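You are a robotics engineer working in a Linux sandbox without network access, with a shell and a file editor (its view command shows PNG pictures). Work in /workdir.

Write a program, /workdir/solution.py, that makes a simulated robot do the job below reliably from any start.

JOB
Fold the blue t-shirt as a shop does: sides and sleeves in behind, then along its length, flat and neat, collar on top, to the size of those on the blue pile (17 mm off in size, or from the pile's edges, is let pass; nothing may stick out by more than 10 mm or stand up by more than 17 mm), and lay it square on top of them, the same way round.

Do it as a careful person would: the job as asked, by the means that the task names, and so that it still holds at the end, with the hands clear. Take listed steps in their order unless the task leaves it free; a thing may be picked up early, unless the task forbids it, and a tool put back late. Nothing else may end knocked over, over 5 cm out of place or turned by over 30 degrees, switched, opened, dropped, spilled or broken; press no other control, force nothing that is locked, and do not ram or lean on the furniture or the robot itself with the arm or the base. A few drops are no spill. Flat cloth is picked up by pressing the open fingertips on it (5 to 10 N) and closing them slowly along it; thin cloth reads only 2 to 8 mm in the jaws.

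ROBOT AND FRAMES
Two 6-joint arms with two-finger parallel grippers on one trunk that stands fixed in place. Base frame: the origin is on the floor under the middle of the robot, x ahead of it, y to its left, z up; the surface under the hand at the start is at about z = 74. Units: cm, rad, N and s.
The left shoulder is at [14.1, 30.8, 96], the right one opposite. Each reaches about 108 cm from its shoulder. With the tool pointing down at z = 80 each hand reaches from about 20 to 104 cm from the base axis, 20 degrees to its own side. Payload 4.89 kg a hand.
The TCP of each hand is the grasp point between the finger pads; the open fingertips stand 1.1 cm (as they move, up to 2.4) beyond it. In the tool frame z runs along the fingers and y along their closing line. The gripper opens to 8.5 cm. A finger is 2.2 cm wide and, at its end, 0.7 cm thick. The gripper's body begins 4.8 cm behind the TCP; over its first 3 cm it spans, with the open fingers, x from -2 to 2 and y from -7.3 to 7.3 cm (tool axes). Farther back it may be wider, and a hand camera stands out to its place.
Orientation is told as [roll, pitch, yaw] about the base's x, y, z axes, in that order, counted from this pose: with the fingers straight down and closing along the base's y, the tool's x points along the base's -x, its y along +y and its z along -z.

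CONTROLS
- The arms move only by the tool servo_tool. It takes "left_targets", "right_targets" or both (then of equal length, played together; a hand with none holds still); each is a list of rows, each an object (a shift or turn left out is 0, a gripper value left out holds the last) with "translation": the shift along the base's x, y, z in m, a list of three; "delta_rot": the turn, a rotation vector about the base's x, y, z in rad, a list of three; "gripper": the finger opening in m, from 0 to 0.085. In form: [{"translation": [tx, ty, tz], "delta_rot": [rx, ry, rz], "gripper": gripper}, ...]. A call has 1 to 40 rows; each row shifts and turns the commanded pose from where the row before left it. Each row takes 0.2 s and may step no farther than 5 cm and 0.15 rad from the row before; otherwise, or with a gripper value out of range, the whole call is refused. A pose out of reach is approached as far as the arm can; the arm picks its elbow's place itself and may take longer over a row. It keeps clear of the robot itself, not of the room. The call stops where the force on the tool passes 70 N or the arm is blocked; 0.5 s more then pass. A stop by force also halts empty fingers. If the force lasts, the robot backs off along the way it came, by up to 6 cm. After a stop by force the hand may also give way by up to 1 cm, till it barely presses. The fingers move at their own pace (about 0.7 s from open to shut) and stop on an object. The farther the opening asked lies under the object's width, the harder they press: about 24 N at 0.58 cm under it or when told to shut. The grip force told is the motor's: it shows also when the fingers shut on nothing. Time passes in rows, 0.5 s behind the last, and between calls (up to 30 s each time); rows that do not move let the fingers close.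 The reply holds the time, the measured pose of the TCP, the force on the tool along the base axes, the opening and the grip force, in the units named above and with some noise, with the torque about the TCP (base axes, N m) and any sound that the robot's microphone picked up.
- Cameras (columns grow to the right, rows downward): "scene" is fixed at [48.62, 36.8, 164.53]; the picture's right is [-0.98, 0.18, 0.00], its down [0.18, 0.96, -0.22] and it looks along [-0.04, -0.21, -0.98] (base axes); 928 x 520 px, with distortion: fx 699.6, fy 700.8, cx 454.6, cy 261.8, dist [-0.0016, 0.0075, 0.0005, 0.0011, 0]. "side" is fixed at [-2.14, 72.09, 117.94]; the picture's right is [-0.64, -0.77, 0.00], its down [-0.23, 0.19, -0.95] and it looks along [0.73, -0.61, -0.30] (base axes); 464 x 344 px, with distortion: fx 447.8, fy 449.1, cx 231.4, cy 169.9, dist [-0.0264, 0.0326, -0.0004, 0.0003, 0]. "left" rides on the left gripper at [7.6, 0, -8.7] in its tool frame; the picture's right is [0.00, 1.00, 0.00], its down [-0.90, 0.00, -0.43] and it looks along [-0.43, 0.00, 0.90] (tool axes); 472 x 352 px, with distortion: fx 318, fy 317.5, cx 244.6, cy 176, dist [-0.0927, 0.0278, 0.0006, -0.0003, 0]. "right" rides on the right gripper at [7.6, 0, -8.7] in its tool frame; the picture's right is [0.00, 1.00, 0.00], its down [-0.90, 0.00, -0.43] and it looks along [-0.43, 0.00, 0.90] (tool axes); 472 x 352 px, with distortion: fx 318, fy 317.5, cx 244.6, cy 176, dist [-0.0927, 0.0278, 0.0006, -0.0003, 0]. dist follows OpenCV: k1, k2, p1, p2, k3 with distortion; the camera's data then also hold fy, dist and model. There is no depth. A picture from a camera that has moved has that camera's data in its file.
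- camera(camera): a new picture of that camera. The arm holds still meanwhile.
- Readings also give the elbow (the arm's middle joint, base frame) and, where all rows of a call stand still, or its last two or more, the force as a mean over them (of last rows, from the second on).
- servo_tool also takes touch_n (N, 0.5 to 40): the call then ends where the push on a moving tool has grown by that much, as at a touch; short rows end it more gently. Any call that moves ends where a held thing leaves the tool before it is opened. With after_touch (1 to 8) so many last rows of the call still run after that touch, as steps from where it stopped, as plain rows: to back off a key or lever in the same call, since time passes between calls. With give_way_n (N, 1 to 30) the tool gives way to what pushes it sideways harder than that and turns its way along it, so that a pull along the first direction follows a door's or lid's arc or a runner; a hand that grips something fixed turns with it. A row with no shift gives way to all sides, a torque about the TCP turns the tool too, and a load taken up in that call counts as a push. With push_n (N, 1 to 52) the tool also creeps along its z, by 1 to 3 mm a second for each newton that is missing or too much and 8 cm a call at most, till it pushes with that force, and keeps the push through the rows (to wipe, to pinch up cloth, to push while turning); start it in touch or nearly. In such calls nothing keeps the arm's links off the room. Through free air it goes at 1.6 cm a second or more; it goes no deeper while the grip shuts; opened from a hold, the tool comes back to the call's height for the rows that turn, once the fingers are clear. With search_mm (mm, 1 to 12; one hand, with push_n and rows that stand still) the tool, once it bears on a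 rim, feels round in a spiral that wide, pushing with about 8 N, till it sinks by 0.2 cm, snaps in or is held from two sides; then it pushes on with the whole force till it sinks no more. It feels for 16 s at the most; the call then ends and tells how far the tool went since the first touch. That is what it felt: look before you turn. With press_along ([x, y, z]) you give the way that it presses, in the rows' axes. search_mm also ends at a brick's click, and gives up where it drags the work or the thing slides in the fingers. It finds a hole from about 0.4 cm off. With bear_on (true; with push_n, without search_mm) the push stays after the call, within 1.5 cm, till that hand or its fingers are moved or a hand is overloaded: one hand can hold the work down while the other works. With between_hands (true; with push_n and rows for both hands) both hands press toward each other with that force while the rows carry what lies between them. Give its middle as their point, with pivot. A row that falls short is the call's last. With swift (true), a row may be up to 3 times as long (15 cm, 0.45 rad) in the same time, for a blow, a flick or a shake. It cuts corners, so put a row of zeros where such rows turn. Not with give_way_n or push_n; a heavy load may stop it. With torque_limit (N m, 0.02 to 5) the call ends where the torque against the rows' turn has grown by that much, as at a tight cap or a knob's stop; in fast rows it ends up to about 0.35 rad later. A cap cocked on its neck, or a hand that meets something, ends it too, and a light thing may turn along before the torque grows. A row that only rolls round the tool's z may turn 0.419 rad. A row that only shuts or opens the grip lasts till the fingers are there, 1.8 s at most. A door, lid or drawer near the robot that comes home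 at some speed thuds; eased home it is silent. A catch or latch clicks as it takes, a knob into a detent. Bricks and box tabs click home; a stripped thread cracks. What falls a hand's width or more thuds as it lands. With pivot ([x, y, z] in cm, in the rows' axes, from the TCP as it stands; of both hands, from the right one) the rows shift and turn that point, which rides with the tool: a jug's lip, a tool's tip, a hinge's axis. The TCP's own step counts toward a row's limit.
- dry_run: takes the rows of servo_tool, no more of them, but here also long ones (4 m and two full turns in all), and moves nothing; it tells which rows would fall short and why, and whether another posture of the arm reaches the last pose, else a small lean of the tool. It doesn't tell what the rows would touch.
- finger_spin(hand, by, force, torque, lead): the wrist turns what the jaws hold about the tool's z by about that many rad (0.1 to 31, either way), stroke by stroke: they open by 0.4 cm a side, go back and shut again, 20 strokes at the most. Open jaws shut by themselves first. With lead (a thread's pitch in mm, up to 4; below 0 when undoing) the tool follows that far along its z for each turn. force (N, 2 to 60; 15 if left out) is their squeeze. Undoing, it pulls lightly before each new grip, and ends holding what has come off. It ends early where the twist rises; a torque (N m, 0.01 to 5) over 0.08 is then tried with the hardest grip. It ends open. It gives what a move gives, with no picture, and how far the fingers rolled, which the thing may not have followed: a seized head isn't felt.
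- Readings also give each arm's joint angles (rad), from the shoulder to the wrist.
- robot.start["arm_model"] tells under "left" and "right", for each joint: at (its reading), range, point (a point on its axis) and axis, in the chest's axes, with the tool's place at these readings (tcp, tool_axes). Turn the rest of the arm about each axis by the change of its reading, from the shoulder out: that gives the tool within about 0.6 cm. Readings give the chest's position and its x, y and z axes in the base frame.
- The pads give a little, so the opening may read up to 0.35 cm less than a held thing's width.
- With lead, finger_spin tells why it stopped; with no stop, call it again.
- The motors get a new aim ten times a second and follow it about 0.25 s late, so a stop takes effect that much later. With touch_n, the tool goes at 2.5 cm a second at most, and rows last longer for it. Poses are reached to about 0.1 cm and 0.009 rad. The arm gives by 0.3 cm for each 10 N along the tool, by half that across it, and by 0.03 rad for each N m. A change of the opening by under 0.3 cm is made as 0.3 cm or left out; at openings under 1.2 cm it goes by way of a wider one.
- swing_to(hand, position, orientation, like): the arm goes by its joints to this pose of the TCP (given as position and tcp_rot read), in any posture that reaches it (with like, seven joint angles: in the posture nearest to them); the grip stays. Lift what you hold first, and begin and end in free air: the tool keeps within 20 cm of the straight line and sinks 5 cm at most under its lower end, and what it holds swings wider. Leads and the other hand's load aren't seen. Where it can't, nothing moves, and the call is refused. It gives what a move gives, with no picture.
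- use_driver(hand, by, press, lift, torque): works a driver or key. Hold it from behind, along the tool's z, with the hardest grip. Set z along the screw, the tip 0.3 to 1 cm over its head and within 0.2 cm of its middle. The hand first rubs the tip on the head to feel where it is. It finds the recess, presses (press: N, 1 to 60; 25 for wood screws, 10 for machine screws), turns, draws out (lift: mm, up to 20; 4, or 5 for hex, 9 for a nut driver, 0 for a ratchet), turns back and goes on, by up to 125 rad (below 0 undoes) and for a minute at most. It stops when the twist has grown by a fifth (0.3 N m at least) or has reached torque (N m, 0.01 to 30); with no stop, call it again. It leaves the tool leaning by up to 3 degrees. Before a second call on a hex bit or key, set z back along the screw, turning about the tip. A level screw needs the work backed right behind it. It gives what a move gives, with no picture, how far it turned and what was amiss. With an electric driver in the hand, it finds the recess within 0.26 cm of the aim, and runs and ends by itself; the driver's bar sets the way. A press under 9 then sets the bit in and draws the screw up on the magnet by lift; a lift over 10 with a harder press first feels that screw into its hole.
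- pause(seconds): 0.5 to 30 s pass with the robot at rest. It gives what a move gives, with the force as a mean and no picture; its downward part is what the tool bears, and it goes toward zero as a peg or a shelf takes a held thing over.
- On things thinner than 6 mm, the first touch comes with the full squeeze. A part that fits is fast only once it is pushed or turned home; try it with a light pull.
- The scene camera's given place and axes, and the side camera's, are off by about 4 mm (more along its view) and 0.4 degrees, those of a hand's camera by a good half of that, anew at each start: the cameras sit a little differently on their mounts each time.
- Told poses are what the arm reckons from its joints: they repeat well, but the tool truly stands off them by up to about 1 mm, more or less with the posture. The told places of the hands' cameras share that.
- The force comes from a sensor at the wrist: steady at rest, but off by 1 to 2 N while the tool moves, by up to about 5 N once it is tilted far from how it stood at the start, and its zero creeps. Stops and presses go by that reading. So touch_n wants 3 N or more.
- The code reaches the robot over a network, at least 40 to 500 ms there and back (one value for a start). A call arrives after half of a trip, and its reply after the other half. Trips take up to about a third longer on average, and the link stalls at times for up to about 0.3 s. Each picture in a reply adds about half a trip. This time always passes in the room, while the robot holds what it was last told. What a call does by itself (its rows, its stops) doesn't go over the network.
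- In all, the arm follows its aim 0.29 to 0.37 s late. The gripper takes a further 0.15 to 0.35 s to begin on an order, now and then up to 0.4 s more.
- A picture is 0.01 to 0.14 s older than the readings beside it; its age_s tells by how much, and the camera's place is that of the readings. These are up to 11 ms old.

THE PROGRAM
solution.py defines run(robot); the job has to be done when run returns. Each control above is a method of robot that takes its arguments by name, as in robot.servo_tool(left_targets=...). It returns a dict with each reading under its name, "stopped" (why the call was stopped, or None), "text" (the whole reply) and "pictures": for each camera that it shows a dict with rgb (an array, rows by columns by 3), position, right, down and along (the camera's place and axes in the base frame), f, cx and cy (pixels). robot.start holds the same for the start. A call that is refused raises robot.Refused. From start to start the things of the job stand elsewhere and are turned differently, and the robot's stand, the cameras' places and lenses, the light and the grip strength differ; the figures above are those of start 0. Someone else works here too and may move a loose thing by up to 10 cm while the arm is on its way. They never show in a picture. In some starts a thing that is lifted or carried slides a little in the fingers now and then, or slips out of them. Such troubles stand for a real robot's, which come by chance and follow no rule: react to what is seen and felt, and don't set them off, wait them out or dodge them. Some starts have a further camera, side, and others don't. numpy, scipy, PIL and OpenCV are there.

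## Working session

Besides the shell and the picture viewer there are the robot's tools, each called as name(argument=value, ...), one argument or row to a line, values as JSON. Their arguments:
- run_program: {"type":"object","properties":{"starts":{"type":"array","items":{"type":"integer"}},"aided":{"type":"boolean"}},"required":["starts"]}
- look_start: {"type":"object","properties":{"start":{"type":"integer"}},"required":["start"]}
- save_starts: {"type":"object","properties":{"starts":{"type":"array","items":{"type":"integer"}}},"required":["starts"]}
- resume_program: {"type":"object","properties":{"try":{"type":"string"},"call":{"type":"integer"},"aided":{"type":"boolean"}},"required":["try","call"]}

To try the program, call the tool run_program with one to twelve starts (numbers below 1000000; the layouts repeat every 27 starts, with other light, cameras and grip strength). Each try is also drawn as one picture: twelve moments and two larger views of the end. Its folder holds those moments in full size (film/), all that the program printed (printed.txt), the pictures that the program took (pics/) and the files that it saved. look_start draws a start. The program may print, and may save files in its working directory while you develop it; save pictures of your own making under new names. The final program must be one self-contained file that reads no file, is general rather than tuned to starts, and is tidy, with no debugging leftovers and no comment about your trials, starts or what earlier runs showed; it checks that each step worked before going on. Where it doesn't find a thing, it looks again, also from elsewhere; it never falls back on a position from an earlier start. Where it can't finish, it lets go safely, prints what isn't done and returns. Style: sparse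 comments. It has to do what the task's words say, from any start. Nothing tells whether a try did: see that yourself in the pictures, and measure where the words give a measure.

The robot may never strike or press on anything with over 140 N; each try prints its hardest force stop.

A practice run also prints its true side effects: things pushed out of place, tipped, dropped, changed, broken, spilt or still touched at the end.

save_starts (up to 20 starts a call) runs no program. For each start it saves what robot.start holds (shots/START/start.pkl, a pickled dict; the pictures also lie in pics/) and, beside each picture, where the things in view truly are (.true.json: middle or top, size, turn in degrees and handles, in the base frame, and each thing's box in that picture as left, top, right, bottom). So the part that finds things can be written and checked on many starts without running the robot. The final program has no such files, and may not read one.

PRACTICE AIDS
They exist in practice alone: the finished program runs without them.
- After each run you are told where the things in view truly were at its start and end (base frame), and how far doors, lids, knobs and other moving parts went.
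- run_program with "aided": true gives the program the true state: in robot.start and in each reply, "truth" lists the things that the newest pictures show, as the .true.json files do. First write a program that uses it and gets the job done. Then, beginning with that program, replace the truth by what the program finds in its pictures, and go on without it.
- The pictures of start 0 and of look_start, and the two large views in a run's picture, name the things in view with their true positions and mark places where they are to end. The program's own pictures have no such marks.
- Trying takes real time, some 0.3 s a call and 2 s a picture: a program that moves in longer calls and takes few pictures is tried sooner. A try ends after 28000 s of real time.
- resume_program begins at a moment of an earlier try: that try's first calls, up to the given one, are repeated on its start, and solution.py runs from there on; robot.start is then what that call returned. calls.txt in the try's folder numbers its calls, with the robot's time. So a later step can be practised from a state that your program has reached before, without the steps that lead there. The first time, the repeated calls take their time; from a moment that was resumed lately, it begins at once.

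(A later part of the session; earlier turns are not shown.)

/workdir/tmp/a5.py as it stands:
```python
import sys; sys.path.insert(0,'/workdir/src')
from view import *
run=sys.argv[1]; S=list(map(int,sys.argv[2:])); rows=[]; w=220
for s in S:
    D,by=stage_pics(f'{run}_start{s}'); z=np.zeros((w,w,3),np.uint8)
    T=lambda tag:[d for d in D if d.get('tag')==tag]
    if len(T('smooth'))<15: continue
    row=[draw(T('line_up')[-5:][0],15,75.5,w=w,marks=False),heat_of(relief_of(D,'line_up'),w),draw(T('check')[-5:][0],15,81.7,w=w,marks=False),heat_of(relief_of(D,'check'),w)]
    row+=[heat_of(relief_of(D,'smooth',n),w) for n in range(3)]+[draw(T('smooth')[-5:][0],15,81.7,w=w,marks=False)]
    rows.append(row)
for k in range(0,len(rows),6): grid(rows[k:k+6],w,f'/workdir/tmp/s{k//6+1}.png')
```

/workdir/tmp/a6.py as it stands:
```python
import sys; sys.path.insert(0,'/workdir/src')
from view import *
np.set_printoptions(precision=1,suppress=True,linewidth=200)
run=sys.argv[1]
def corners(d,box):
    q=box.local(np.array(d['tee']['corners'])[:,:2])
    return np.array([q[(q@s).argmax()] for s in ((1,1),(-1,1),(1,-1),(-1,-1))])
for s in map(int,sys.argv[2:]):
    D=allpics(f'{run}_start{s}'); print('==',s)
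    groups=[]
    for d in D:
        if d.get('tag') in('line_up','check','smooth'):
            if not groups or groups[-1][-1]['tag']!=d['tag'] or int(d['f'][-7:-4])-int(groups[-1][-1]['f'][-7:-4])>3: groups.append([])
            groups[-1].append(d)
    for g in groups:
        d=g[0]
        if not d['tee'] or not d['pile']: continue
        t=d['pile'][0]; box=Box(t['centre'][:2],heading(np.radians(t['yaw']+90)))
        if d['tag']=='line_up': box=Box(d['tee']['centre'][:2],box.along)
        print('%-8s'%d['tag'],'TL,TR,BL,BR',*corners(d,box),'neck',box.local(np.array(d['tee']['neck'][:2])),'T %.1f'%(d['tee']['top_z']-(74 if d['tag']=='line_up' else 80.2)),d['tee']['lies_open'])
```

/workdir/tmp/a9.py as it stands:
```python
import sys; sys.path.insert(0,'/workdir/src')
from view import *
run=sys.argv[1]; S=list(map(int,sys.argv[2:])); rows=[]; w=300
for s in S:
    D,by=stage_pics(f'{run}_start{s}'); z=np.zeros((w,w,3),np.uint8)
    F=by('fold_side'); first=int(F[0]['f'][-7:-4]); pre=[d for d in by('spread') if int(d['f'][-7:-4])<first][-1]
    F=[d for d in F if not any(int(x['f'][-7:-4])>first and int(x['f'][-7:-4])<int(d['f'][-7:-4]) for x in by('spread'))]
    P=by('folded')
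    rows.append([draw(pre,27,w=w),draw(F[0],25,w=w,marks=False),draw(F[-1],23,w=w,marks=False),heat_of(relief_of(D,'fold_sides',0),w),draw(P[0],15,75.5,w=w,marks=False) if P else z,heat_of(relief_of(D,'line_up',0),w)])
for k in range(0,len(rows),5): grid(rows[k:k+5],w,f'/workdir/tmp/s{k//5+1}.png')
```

View /workdir/tmp/s2.png

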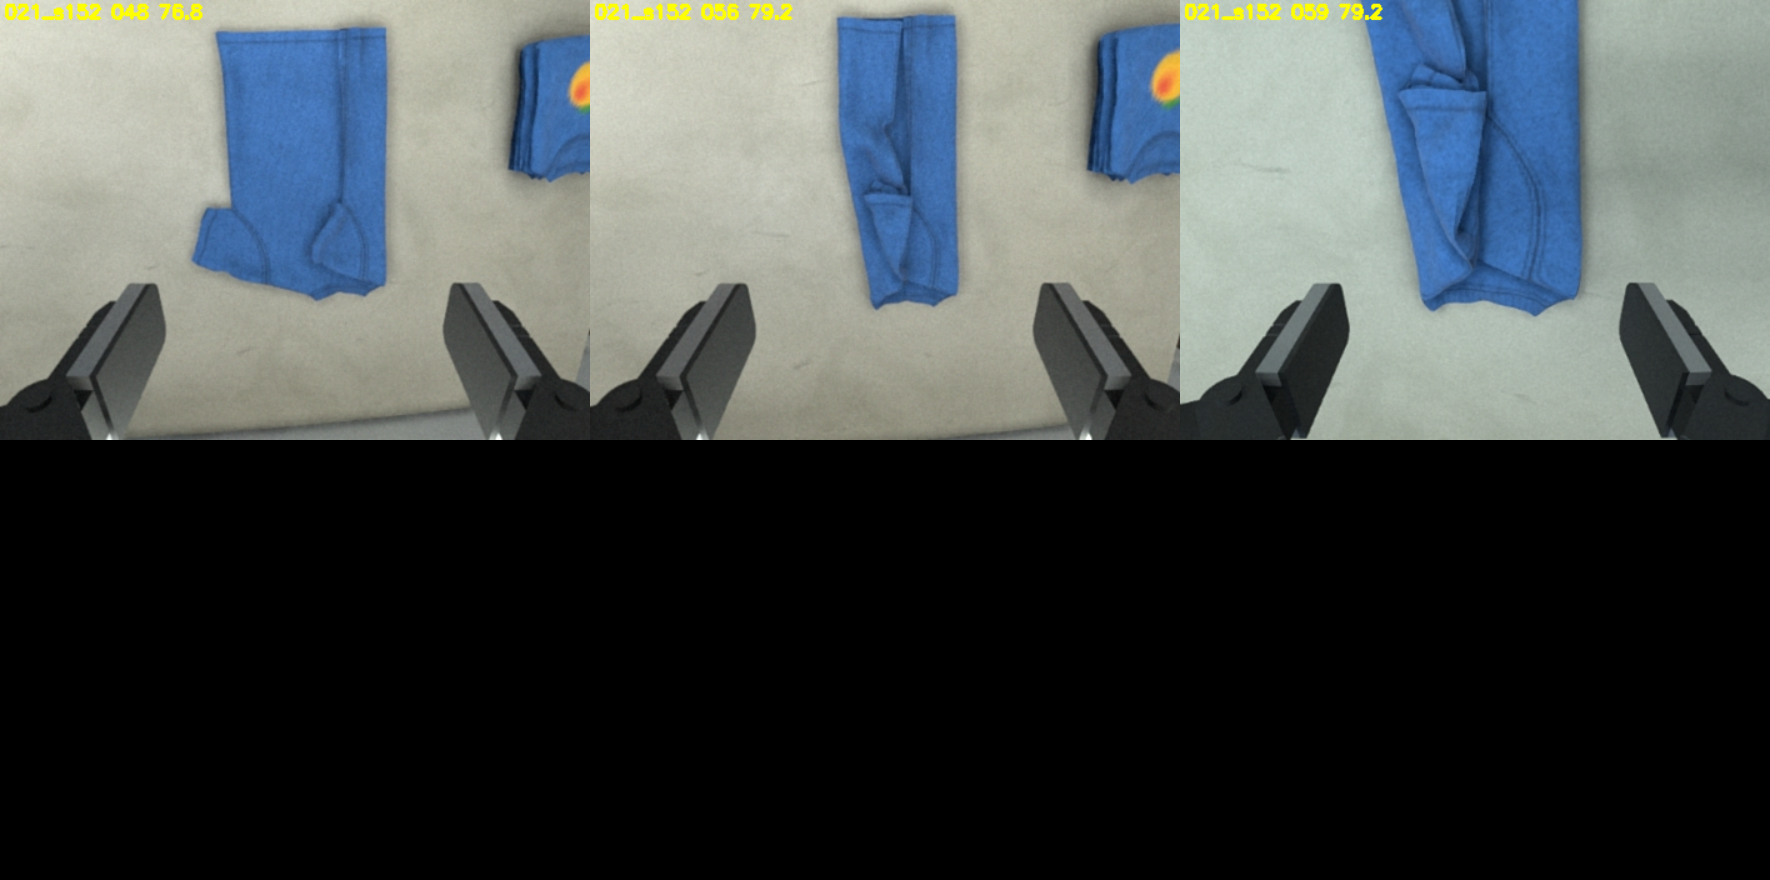

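```bash
cd /workdir; python3 tmp/a5.py 021 142 159 135 137 147 149 157; python3 tmp/a6.py 021 142 159 135 137 147 149 157; python3 tmp/a10.py 021; for s in 142 159 135 137 147 149 157; do echo == $s; grep -h -E "strip|package|on pile|touch at|again" runs/021_start$s/log.txt | grep -v "#" | cut -c1-150; done
```

```text
== 142
line_up  TL,TR,BL,BR [8.4 8.9] [-10.2  10.5] [  8.2 -10. ] [ -8.1 -10.1] neck [-0.1 11.7] T 4.3 0.27
check    TL,TR,BL,BR [9.5 7.4] [-8.2 10.8] [  7.  -11.3] [ -9.4 -10.1] neck [ 1.7 10.5] T 5.0 0.27
smooth   TL,TR,BL,BR [9.6 7.7] [-8.2 10.7] [  7.3 -11.4] [ -9.1 -10.5] neck [ 2.1 10.6] T 4.3 0.28
smooth   TL,TR,BL,BR [9.5 7.9] [-8.4 10.7] [  7.3 -11.3] [ -9.2 -10.4] neck [ 1.9 11. ] T 4.1 0.28
smooth   TL,TR,BL,BR [9.4 7.9] [-8.3 10.6] [  7.4 -11.3] [ -9.  -10.5] neck [ 1.9 10.9] T 4.1 0.28
== 159
line_up  TL,TR,BL,BR [ 7.6 10.7] [-8.6 10.5] [ 8.5 -9.4] [-7.7 -9.9] neck [ 0.5 11.4] T 3.9 0.25
check    TL,TR,BL,BR [9.4 8.1] [-7.4  9.9] [  7.5 -10.5] [ -8.5 -10.9] neck [1.5 9.9] T 4.1 0.26
smooth   TL,TR,BL,BR [9.  8.9] [-7.4  9.9] [  7.5 -10.8] [ -8.4 -11.2] neck [1.7 9.9] T 3.1 0.27
smooth   TL,TR,BL,BR [9.1 9.5] [-7.6 10. ] [  7.5 -10.7] [ -8.6 -10.8] neck [ 1.6 10.5] T 3.1 0.28
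smooth   TL,TR,BL,BR [9.2 9.5] [-7.6 10. ] [  7.5 -10.8] [ -8.6 -10.8] neck [ 1.6 10.5] T 3.1 0.28
== 135
line_up  TL,TR,BL,BR [ 8.1 10. ] [-10.8   9.9] [ 9.3 -8.7] [ -7.9 -10. ] neck [-1.7 11.5] T 3.7 0.26
check    TL,TR,BL,BR [10.   8.1] [-8.9  9.7] [ 9.2 -9.8] [ -8.9 -10.1] neck [-0.  10.3] T 4.3 0.27
smooth   TL,TR,BL,BR [9.9 8.4] [-9.   9.8] [  9.1 -10.7] [ -8.3 -11.3] neck [-0.1 10.3] T 3.5 0.28
smooth   TL,TR,BL,BR [9.3 9.2] [-9.6  9.8] [  9.  -10.5] [ -8.3 -11.2] neck [-0.3 10.4] T 3.3 0.28
smooth   TL,TR,BL,BR [9.4 9.2] [-9.4 10. ] [  9.  -10.5] [ -8.3 -11.1] neck [-0.2 10.5] T 3.3 0.28
== 137
line_up  TL,TR,BL,BR [8.6 9.3] [-8.9 10.5] [ 9.2 -9.1] [-8.3 -9.8] neck [-1.2 11.6] T 3.6 0.27
check    TL,TR,BL,BR [9.7 7.2] [-11.1   9.8] [  7.7 -10.7] [ -9.5 -10.3] neck [-0.3 10.4] T 4.3 0.28
smooth   TL,TR,BL,BR [10.   7.4] [-11.1   9.8] [  7.7 -11.2] [ -9.7 -10.6] neck [-0.2 10.3] T 3.6 0.29
smooth   TL,TR,BL,BR [9.6 8.6] [-11.2   9.8] [  7.8 -10.8] [ -9.5 -10.5] neck [-0.5 10.7] T 3.3 0.29
smooth   TL,TR,BL,BR [9.2 8.6] [-11.3   9.8] [  7.7 -10.7] [ -9.6 -10.6] neck [-0.6 10.7] T 3.3 0.29
== 147
line_up  TL,TR,BL,BR [ 7.9 10.1] [-8.7 11.2] [ 8.9 -9.5] [ -8.5 -10.3] neck [-1.7 11.4] T 3.4 0.28
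check    TL,TR,BL,BR [7.9 9.4] [-9.3 10.5] [  7.6 -10.8] [ -9.9 -11. ] neck [-0.7 10.2] T 4.0 0.28
smooth   TL,TR,BL,BR [9.1 8.5] [-9.5 10.4] [  7.9 -11.4] [ -9.9 -11.3] neck [-0.7 10.1] T 3.2 0.29
smooth   TL,TR,BL,BR [9.1 9.3] [-9.8 10.5] [  7.9 -11. ] [ -9.8 -11.1] neck [-0.7 10.1] T 3.1 0.3
smooth   TL,TR,BL,BR [9.  9.4] [-9.8 10.5] [  7.9 -11. ] [ -9.8 -11.1] neck [-0.8 10.2] T 3.1 0.29
== 149
line_up  TL,TR,BL,BR [ 7.9 11.5] [-8.9 10. ] [  9.7 -10.1] [ -7.6 -10.6] neck [-1.  11.4] T 3.1 0.27
check    TL,TR,BL,BR [9.7 8.4] [-8.1 11. ] [  7.4 -10.4] [-9.7 -9.9] neck [ 0.7 10.6] T 4.3 0.27
smooth   TL,TR,BL,BR [9.4 9.5] [-8.4 11. ] [  7.5 -10.4] [ -9.9 -10.1] neck [ 0.4 10.8] T 3.6 0.28
smooth   TL,TR,BL,BR [9.6 9.3] [-8.4 11. ] [  7.5 -10.4] [ -9.9 -10.2] neck [ 0.3 10.8] T 3.5 0.28
smooth   TL,TR,BL,BR [9.7 9.1] [-8.3 11. ] [  7.4 -10.5] [-10. -10.] neck [ 0.3 10.8] T 3.5 0.27
== 157
line_up  TL,TR,BL,BR [ 7.6 11.1] [-9.7 10.8] [ 9.2 -9.9] [ -8.2 -10.4] neck [-0.8 12.4] T 3.3 0.28
check    TL,TR,BL,BR [8.8 8.3] [-10.    9.5] [  7.8 -10.5] [-10.  -10.9] neck [-0.3 10.3] T 4.0 0.29
smooth   TL,TR,BL,BR [8.2 9.3] [-10.4   9.5] [  8.1 -10.5] [-10.  -11.2] neck [-0.8 10.5] T 3.4 0.29
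smooth   TL,TR,BL,BR [7.9 9.6] [-10.4   9.5] [  8.1 -10.5] [-10.  -11.2] neck [-0.9 10.5] T 3.3 0.29
smooth   TL,TR,BL,BR [7.9 9.6] [-9.8  9.8] [  8.1 -10.4] [ -9.9 -11.1] neck [-0.9 10.6] T 3.3 0.29
021_135 [-1.0 -0.5 -0.1 20.8 18.0] [-0.8 -0.6 -0.1 21.0 18.1] [ 0.1  0.7 -0.2 20.3 17.7] [ 0.2  0.4  0.0 21.3 18.6] T 3.8 {ORDER: B}
021_137 [-0.8  0.1  1.3 21.0 18.0] [-0.8  0.2  1.4 21.1 17.9] [ 0.1 -0.2  1.0 20.9 18.2] [ 0.2 -0.2  1.3 21.3 18.2] T 3.8 {ORDER: B}
021_142 [-0.6 -1.6  0.2 21.7 18.2] [-0.0 -0.8  0.5 21.8 18.2] [ 1.2  0.3  0.9 21.3 18.4] [ 1.6  0.3  1.1 21.9 18.6] T 4.3 {ORDER: A}
021_147 [-1.4 -0.1 -0.7 21.1 17.7] [-0.9  0.2 -0.3 21.3 17.8] [ 0.7  0.7  0.0 21.1 17.7] [ 0.2  0.6 -0.3 21.2 17.9] T 3.7 {ORDER: B}
021_149 [-1.4 -1.0 -0.7 21.7 18.1] [-1.4 -0.9 -0.8 21.8 18.2] [ 1.4  1.5  1.0 20.8 17.5] [ 1.1  1.5  1.3 21.1 17.7] T 3.4 {ORDER: C}
021_157 [-0.6 -0.8 -1.4 22.4 17.8] [-0.6 -0.9 -1.3 22.6 17.7] [ 1.3  1.0 -0.7 20.9 17.1] [ 0.9  0.7 -0.7 21.3 17.1] T 3.3 {ORDER: C}
021_159 [ 0.4 -0.9 -1.1 20.9 17.8] [ 0.8 -0.3 -0.6 21.0 17.9] [ 2.5  2.0 -0.1 20.6 17.7] [ 2.0  1.3 -0.5 21.3 17.9] T 4.0 {ORDER: A}
mean [-0.8 -0.7 -0.4 21.4 17.9] [-0.5 -0.4 -0.2 21.5 18.0] [ 1.1  0.8  0.3 20.8 17.7] [ 0.9  0.7  0.3 21.4 18.0]
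== 142
[1302] strip [59.45, 0.02] -0.02 16.8 43.0
[1577] package [45.51, 0.52] 177.47 17.82 22.47 [0.14, -3.56] 0.92 0.35
[1815] package [49.95, 15.6] 14.81 18.06 22.77 [0.09, -3.72] 0.92 0.27
[1955] package [60.15, 58.85] 15.12 18.0 22.62 [0.15, -3.68] 0.92 0.26
[2244] on pile [0.45, 0.3] 2.19 17.93 22.55 [0.48, 0.29] 1.08 [-8.66, -10.97] [10.21, 11.6]
[2323] touch at 1.34 1.8
[2400] touch at 1.36 1.3
[2432] on pile [0.71, 0.12] 1.6 18.44 22.59 [0.64, 0.15] 1.33 [-8.58, -11.14] [10.46, 11.41]
[2495] touch at 1.33 2.4
[2543] on pile [0.62, 0.34] 1.22 18.24 22.81 [0.59, 0.37] 1.14 [-8.58, -11.02] [10.27, 11.72]
[2678] on pile [0.16, 0.31] 0.46 18.23 22.85 [0.16, 0.33] 0.54 [-9.02, -11.1] [9.55, 11.66]
[2727] on pile [0.15, 0.33] 0.56 18.23 22.8 [0.14, 0.36] 0.54 [-9.02, -11.03] [9.55, 11.66]
== 159
[1207] strip [64.73, 1.11] 3.48 16.85 43.75
[1479] package [50.73, 0.94] -174.38 17.51 22.16 [0.97, -3.08] 0.92 0.18
[1753] package [55.51, 16.89] -7.97 17.43 22.36 [0.83, -3.2] 0.92 0.21
[1928] package [63.88, 48.31] -4.83 17.29 22.41 [1.0, -3.19] 0.92 0.2
[2180] on pile [0.07, -0.1] -0.84 17.82 22.2 [0.87, -0.14] 0.37 [-9.31, -11.33] [9.52, 10.89]
[2248] touch at 1.34 1.8
[2319] touch at 1.35 1.0
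[2375] on pile [0.52, -0.22] -0.9 18.32 22.45 [1.17, -0.29] 0.75 [-9.11, -11.56] [9.9, 10.88]
[2434] touch at 1.27 1.9
[2473] on pile [0.4, 0.12] -0.89 18.32 22.74 [1.14, 0.31] 0.58 [-9.3, -11.36] [9.73, 11.49]
[2554] on pile [0.5, 0.06] -0.61 18.32 22.66 [1.24, 0.26] 0.75 [-9.11, -11.37] [9.9, 11.29]
[2596] on pile [0.53, 0.05] -0.75 18.32 22.69 [1.26, 0.26] 0.76 [-9.11, -11.37] [9.92, 11.29]
== 135
[1175] strip [58.95, 1.79] -0.21 17.6 43.57
[1486] package [45.16, 2.38] 179.09 17.61 22.16 [0.27, -3.52] 0.9 0.92
[1749] package [47.94, 17.87] 2.74 17.63 22.45 [0.23, -3.59] 0.9 0.69
[1907] package [52.45, 51.38] 1.47 17.61 22.33 [0.23, -3.57] 0.9 0.65
[2176] on pile [0.52, -0.22] 0.62 18.14 21.71 [0.75, -0.13] 0.96 [-8.91, -11.09] [10.12, 10.59]
[2233] touch at 1.38 1.5
[2313] touch at 1.33 1.0
[2357] on pile [0.43, -0.33] 0.42 18.57 21.88 [0.63, -0.24] 0.99 [-9.28, -11.41] [10.14, 10.54]
[2409] touch at 1.31 2.0
[2440] on pile [0.39, -0.14] -0.28 18.71 21.98 [0.56, 0.27] 0.81 [-9.5, -11.33] [9.96, 10.77]
[2532] on pile [0.26, -0.09] -0.99 18.51 22.09 [0.45, 0.23] 0.55 [-9.7, -11.39] [9.68, 10.92]
[2576] on pile [0.29, -0.04] -0.83 18.52 22.06 [0.48, 0.29] 0.55 [-9.7, -11.33] [9.7, 10.95]
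== 137
[1253] strip [78.86, 0.64] -0.51 17.2 43.14
[1519] package [65.36, 1.87] 179.7 18.5 21.42 [-0.48, -2.96] 0.93 0.3
[1806] package [80.48, 7.63] 0.7 18.41 21.88 [-0.6, -2.75] 0.93 0.21
[1941] package [92.18, 12.8] 3.62 18.45 21.7 [-0.63, -2.4] 0.93 0.31
[2235] on pile [-0.13, -0.38] -2.0 18.71 21.76 [0.59, -0.56] 1.65 [-10.76, -11.34] [10.28, 10.25]
[2298] touch at 1.38 1.3
[2422] touch at 1.31 1.1
[2471] on pile [-0.07, -0.4] -0.55 19.87 21.6 [0.66, -0.78] 1.74 [-10.84, -11.31] [10.59, 10.25]
[2540] touch at 1.3 1.0
[2592] on pile [-0.12, -0.24] -1.66 19.72 21.79 [0.61, -0.43] 1.79 [-10.9, -11.29] [10.37, 10.42]
[2674] on pile [-0.74, -0.19] -2.04 19.64 21.93 [-0.0, -0.44] 2.44 [-11.55, -11.29] [9.58, 10.51]
[2711] on pile [-0.71, -0.18] -1.9 19.8 21.89 [0.05, -0.43] 2.39 [-11.5, -11.29] [9.66, 10.51]
== 147
[1558] strip [56.07, -0.17] -0.46 17.6 43.75
[1813] package [41.47, 0.83] -179.78 18.2 22.37 [-0.26, -2.58] 0.93 0.18
[2025] package [43.44, 16.42] -25.79 18.0 22.72 [-0.36, -2.83] 0.92 0.23
[2187] package [47.17, 41.93] -24.66 18.19 22.89 [-0.26, -2.87] 0.91 0.16
[2486] on pile [0.07, 0.07] -0.44 18.72 22.77 [0.73, 0.42] 0.67 [-9.6, -11.37] [9.82, 11.32]
[2550] touch at 1.4 1.7
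[2627] touch at 1.36 1.6
[2678] on pile [0.25, -0.07] -0.7 19.48 22.73 [0.84, 0.24] 1.02 [-9.77, -11.6] [10.17, 11.13]
[2753] touch at 1.34 1.0
[2795] on pile [0.21, 0.11] -1.51 19.4 22.66 [0.94, 0.78] 0.83 [-9.79, -11.49] [9.98, 11.2]
[2895] on pile [0.08, 0.12] -1.66 19.4 22.68 [0.83, 0.76] 0.77 [-9.91, -11.56] [9.78, 11.2]
[2937] on pile [0.1, 0.12] -1.68 19.31 22.67 [0.84, 0.77] 0.72 [-9.86, -11.53] [9.83, 11.2]
== 149
[1243] strip [56.79, -0.98] -1.63 17.02 43.8
[1522] package [42.37, -0.35] 177.72 17.23 22.64 [0.69, -3.11] 0.94 0.34
[1772] package [47.03, 14.09] 27.16 17.46 22.62 [0.81, -2.84] 0.93 0.31
[1905] package [61.35, 51.15] 22.28 17.47 22.66 [0.81, -2.79] 0.93 0.32
[2157] on pile [0.31, 0.39] 3.29 17.76 21.87 [0.6, 0.48] 1.17 [-8.76, -10.47] [10.33, 11.51]
[2215] touch at 1.24 1.8
[2304] touch at 1.38 3.5
[2363] on pile [0.37, 0.46] 2.61 18.38 22.0 [0.29, 0.53] 1.26 [-9.06, -10.46] [10.42, 11.6]
[2418] touch at 1.33 2.3
[2451] on pile [0.21, 0.48] 2.21 18.15 22.05 [0.16, 0.48] 0.9 [-9.06, -10.49] [10.06, 11.6]
[2539] on pile [0.1, 0.45] 1.85 18.1 22.01 [0.07, 0.5] 0.64 [-9.16, -10.51] [9.8, 11.51]
[2575] on pile [0.12, 0.45] 1.87 18.15 22.02 [0.09, 0.5] 0.64 [-9.15, -10.55] [9.8, 11.51]
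== 157
[1284] strip [59.95, 1.61] 5.62 17.51 43.29
[1563] package [45.1, 0.75] -173.46 17.94 22.88 [0.58, -2.97] 0.94 0.25
[1788] package [48.8, 17.3] -25.97 18.0 22.81 [0.34, -2.97] 0.94 0.21
[1919] package [54.48, 36.19] -22.23 18.01 22.78 [0.33, -3.01] 0.94 0.19
[2179] on pile [-0.23, -0.38] -1.99 18.61 22.54 [0.72, -0.07] 0.81 [-9.84, -11.98] [9.4, 10.65]
[2244] touch at 1.34 1.8
[2306] touch at 1.29 1.1
[2348] on pile [-0.16, -0.19] -3.66 18.75 22.5 [0.57, 0.01] 1.14 [-10.27, -12.11] [9.51, 11.17]
[2416] touch at 1.41 1.7
[2465] on pile [-0.3, -0.24] -3.48 18.6 22.71 [0.39, -0.05] 1.14 [-10.27, -12.11] [9.31, 11.3]
[2554] on pile [-0.32, -0.2] -3.31 18.45 22.8 [0.36, -0.05] 0.94 [-10.03, -12.11] [9.25, 11.36]
[2598] on pile [-0.33, -0.2] -3.28 18.45 22.8 [0.35, -0.09] 1.0 [-10.03, -12.17] [9.25, 11.36]
```

View /workdir/tmp/s1.png

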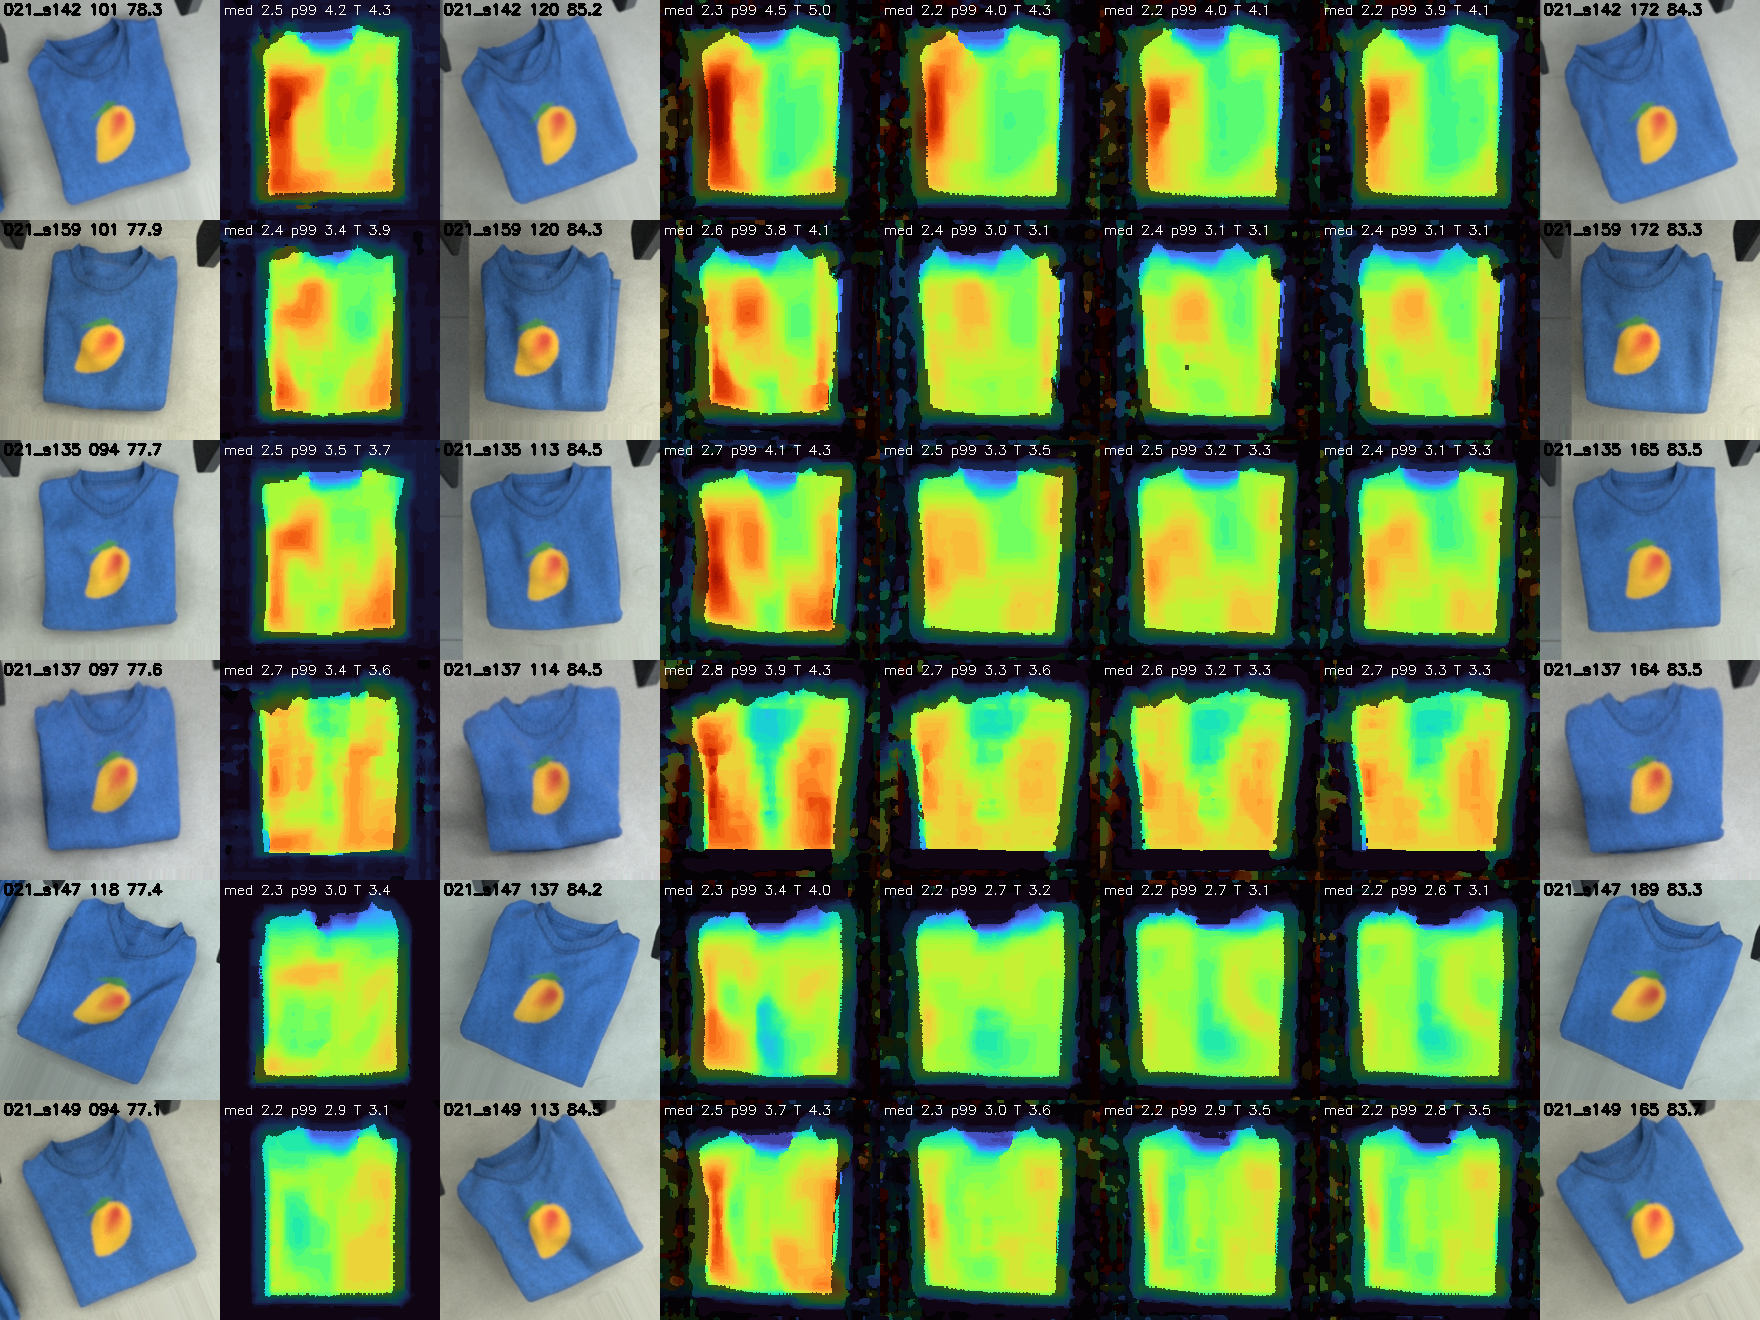

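```bash
cd /workdir; python3 tmp/a9.py 021 142 159 135 137 147 149 157 154 148; cat src/stereo.py
```

```text
def relief(views, box, levels, margin=2.5, cell=0.15, window=0.55):
    """Height map over box from several (picture, free) views: (u, v, z, score)."""
    u, v = np.meshgrid(np.arange(box.width / 2 + margin, -box.width / 2 - margin, -cell), np.arange(box.length / 2 + margin, -box.length / 2 - margin, -cell))
    xy = box.place(u[..., None], v[..., None])
    grains = []
    for pic, free in views:
        g = np.log(pic["rgb"].astype(np.float32).sum(2) + 10)
        g = cv2.GaussianBlur(g, (0, 0), 0.8) - cv2.GaussianBlur(g, (0, 0), 3.5)
        g /= np.sqrt(cv2.GaussianBlur(g * g, (0, 0), 2.5) + 1e-5)
        grains.append(g * (free > 0))
    score = []
    for z in levels:
        W = []
        for (pic, _), g in zip(views, grains):
            a, b = project(pic, np.dstack([xy, np.full(u.shape, z)])).astype(np.float32).transpose(2, 0, 1)
            W.append(cv2.remap(g, a, b, cv2.INTER_LINEAR))
        W = np.array(W)
        s, q = W.sum(0) ** 2, (W * W).sum(0)
        blur = lambda x: cv2.GaussianBlur(x, (0, 0), window / cell)
        score.append(blur(s - q) / (blur(q) * (len(W) - 1) + 1e-3))
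    score = np.array(score)
    total = np.zeros_like(score)
    dz = abs(np.subtract.outer(levels, levels))
    for axis in (1, 2):
        for flip in (1, -1):
            S = np.moveaxis(score, axis, 0)[::flip]; T = np.moveaxis(total, axis, 0)[::flip]
            run = np.zeros_like(S[0])
            for i in range(len(S)):
                m = run.max(0)
                near = run.copy(); near[1:] = np.maximum(near[1:], run[:-1] - 0.15); near[:-1] = np.maximum(near[:-1], run[1:] - 0.15)
                run = S[i] + np.maximum(near, m - 2.5) - m
                T[i] += run
    k = total.argmax(0)
    return u, v, levels[k], np.take_along_axis(score, k[None], 0)[0]
```

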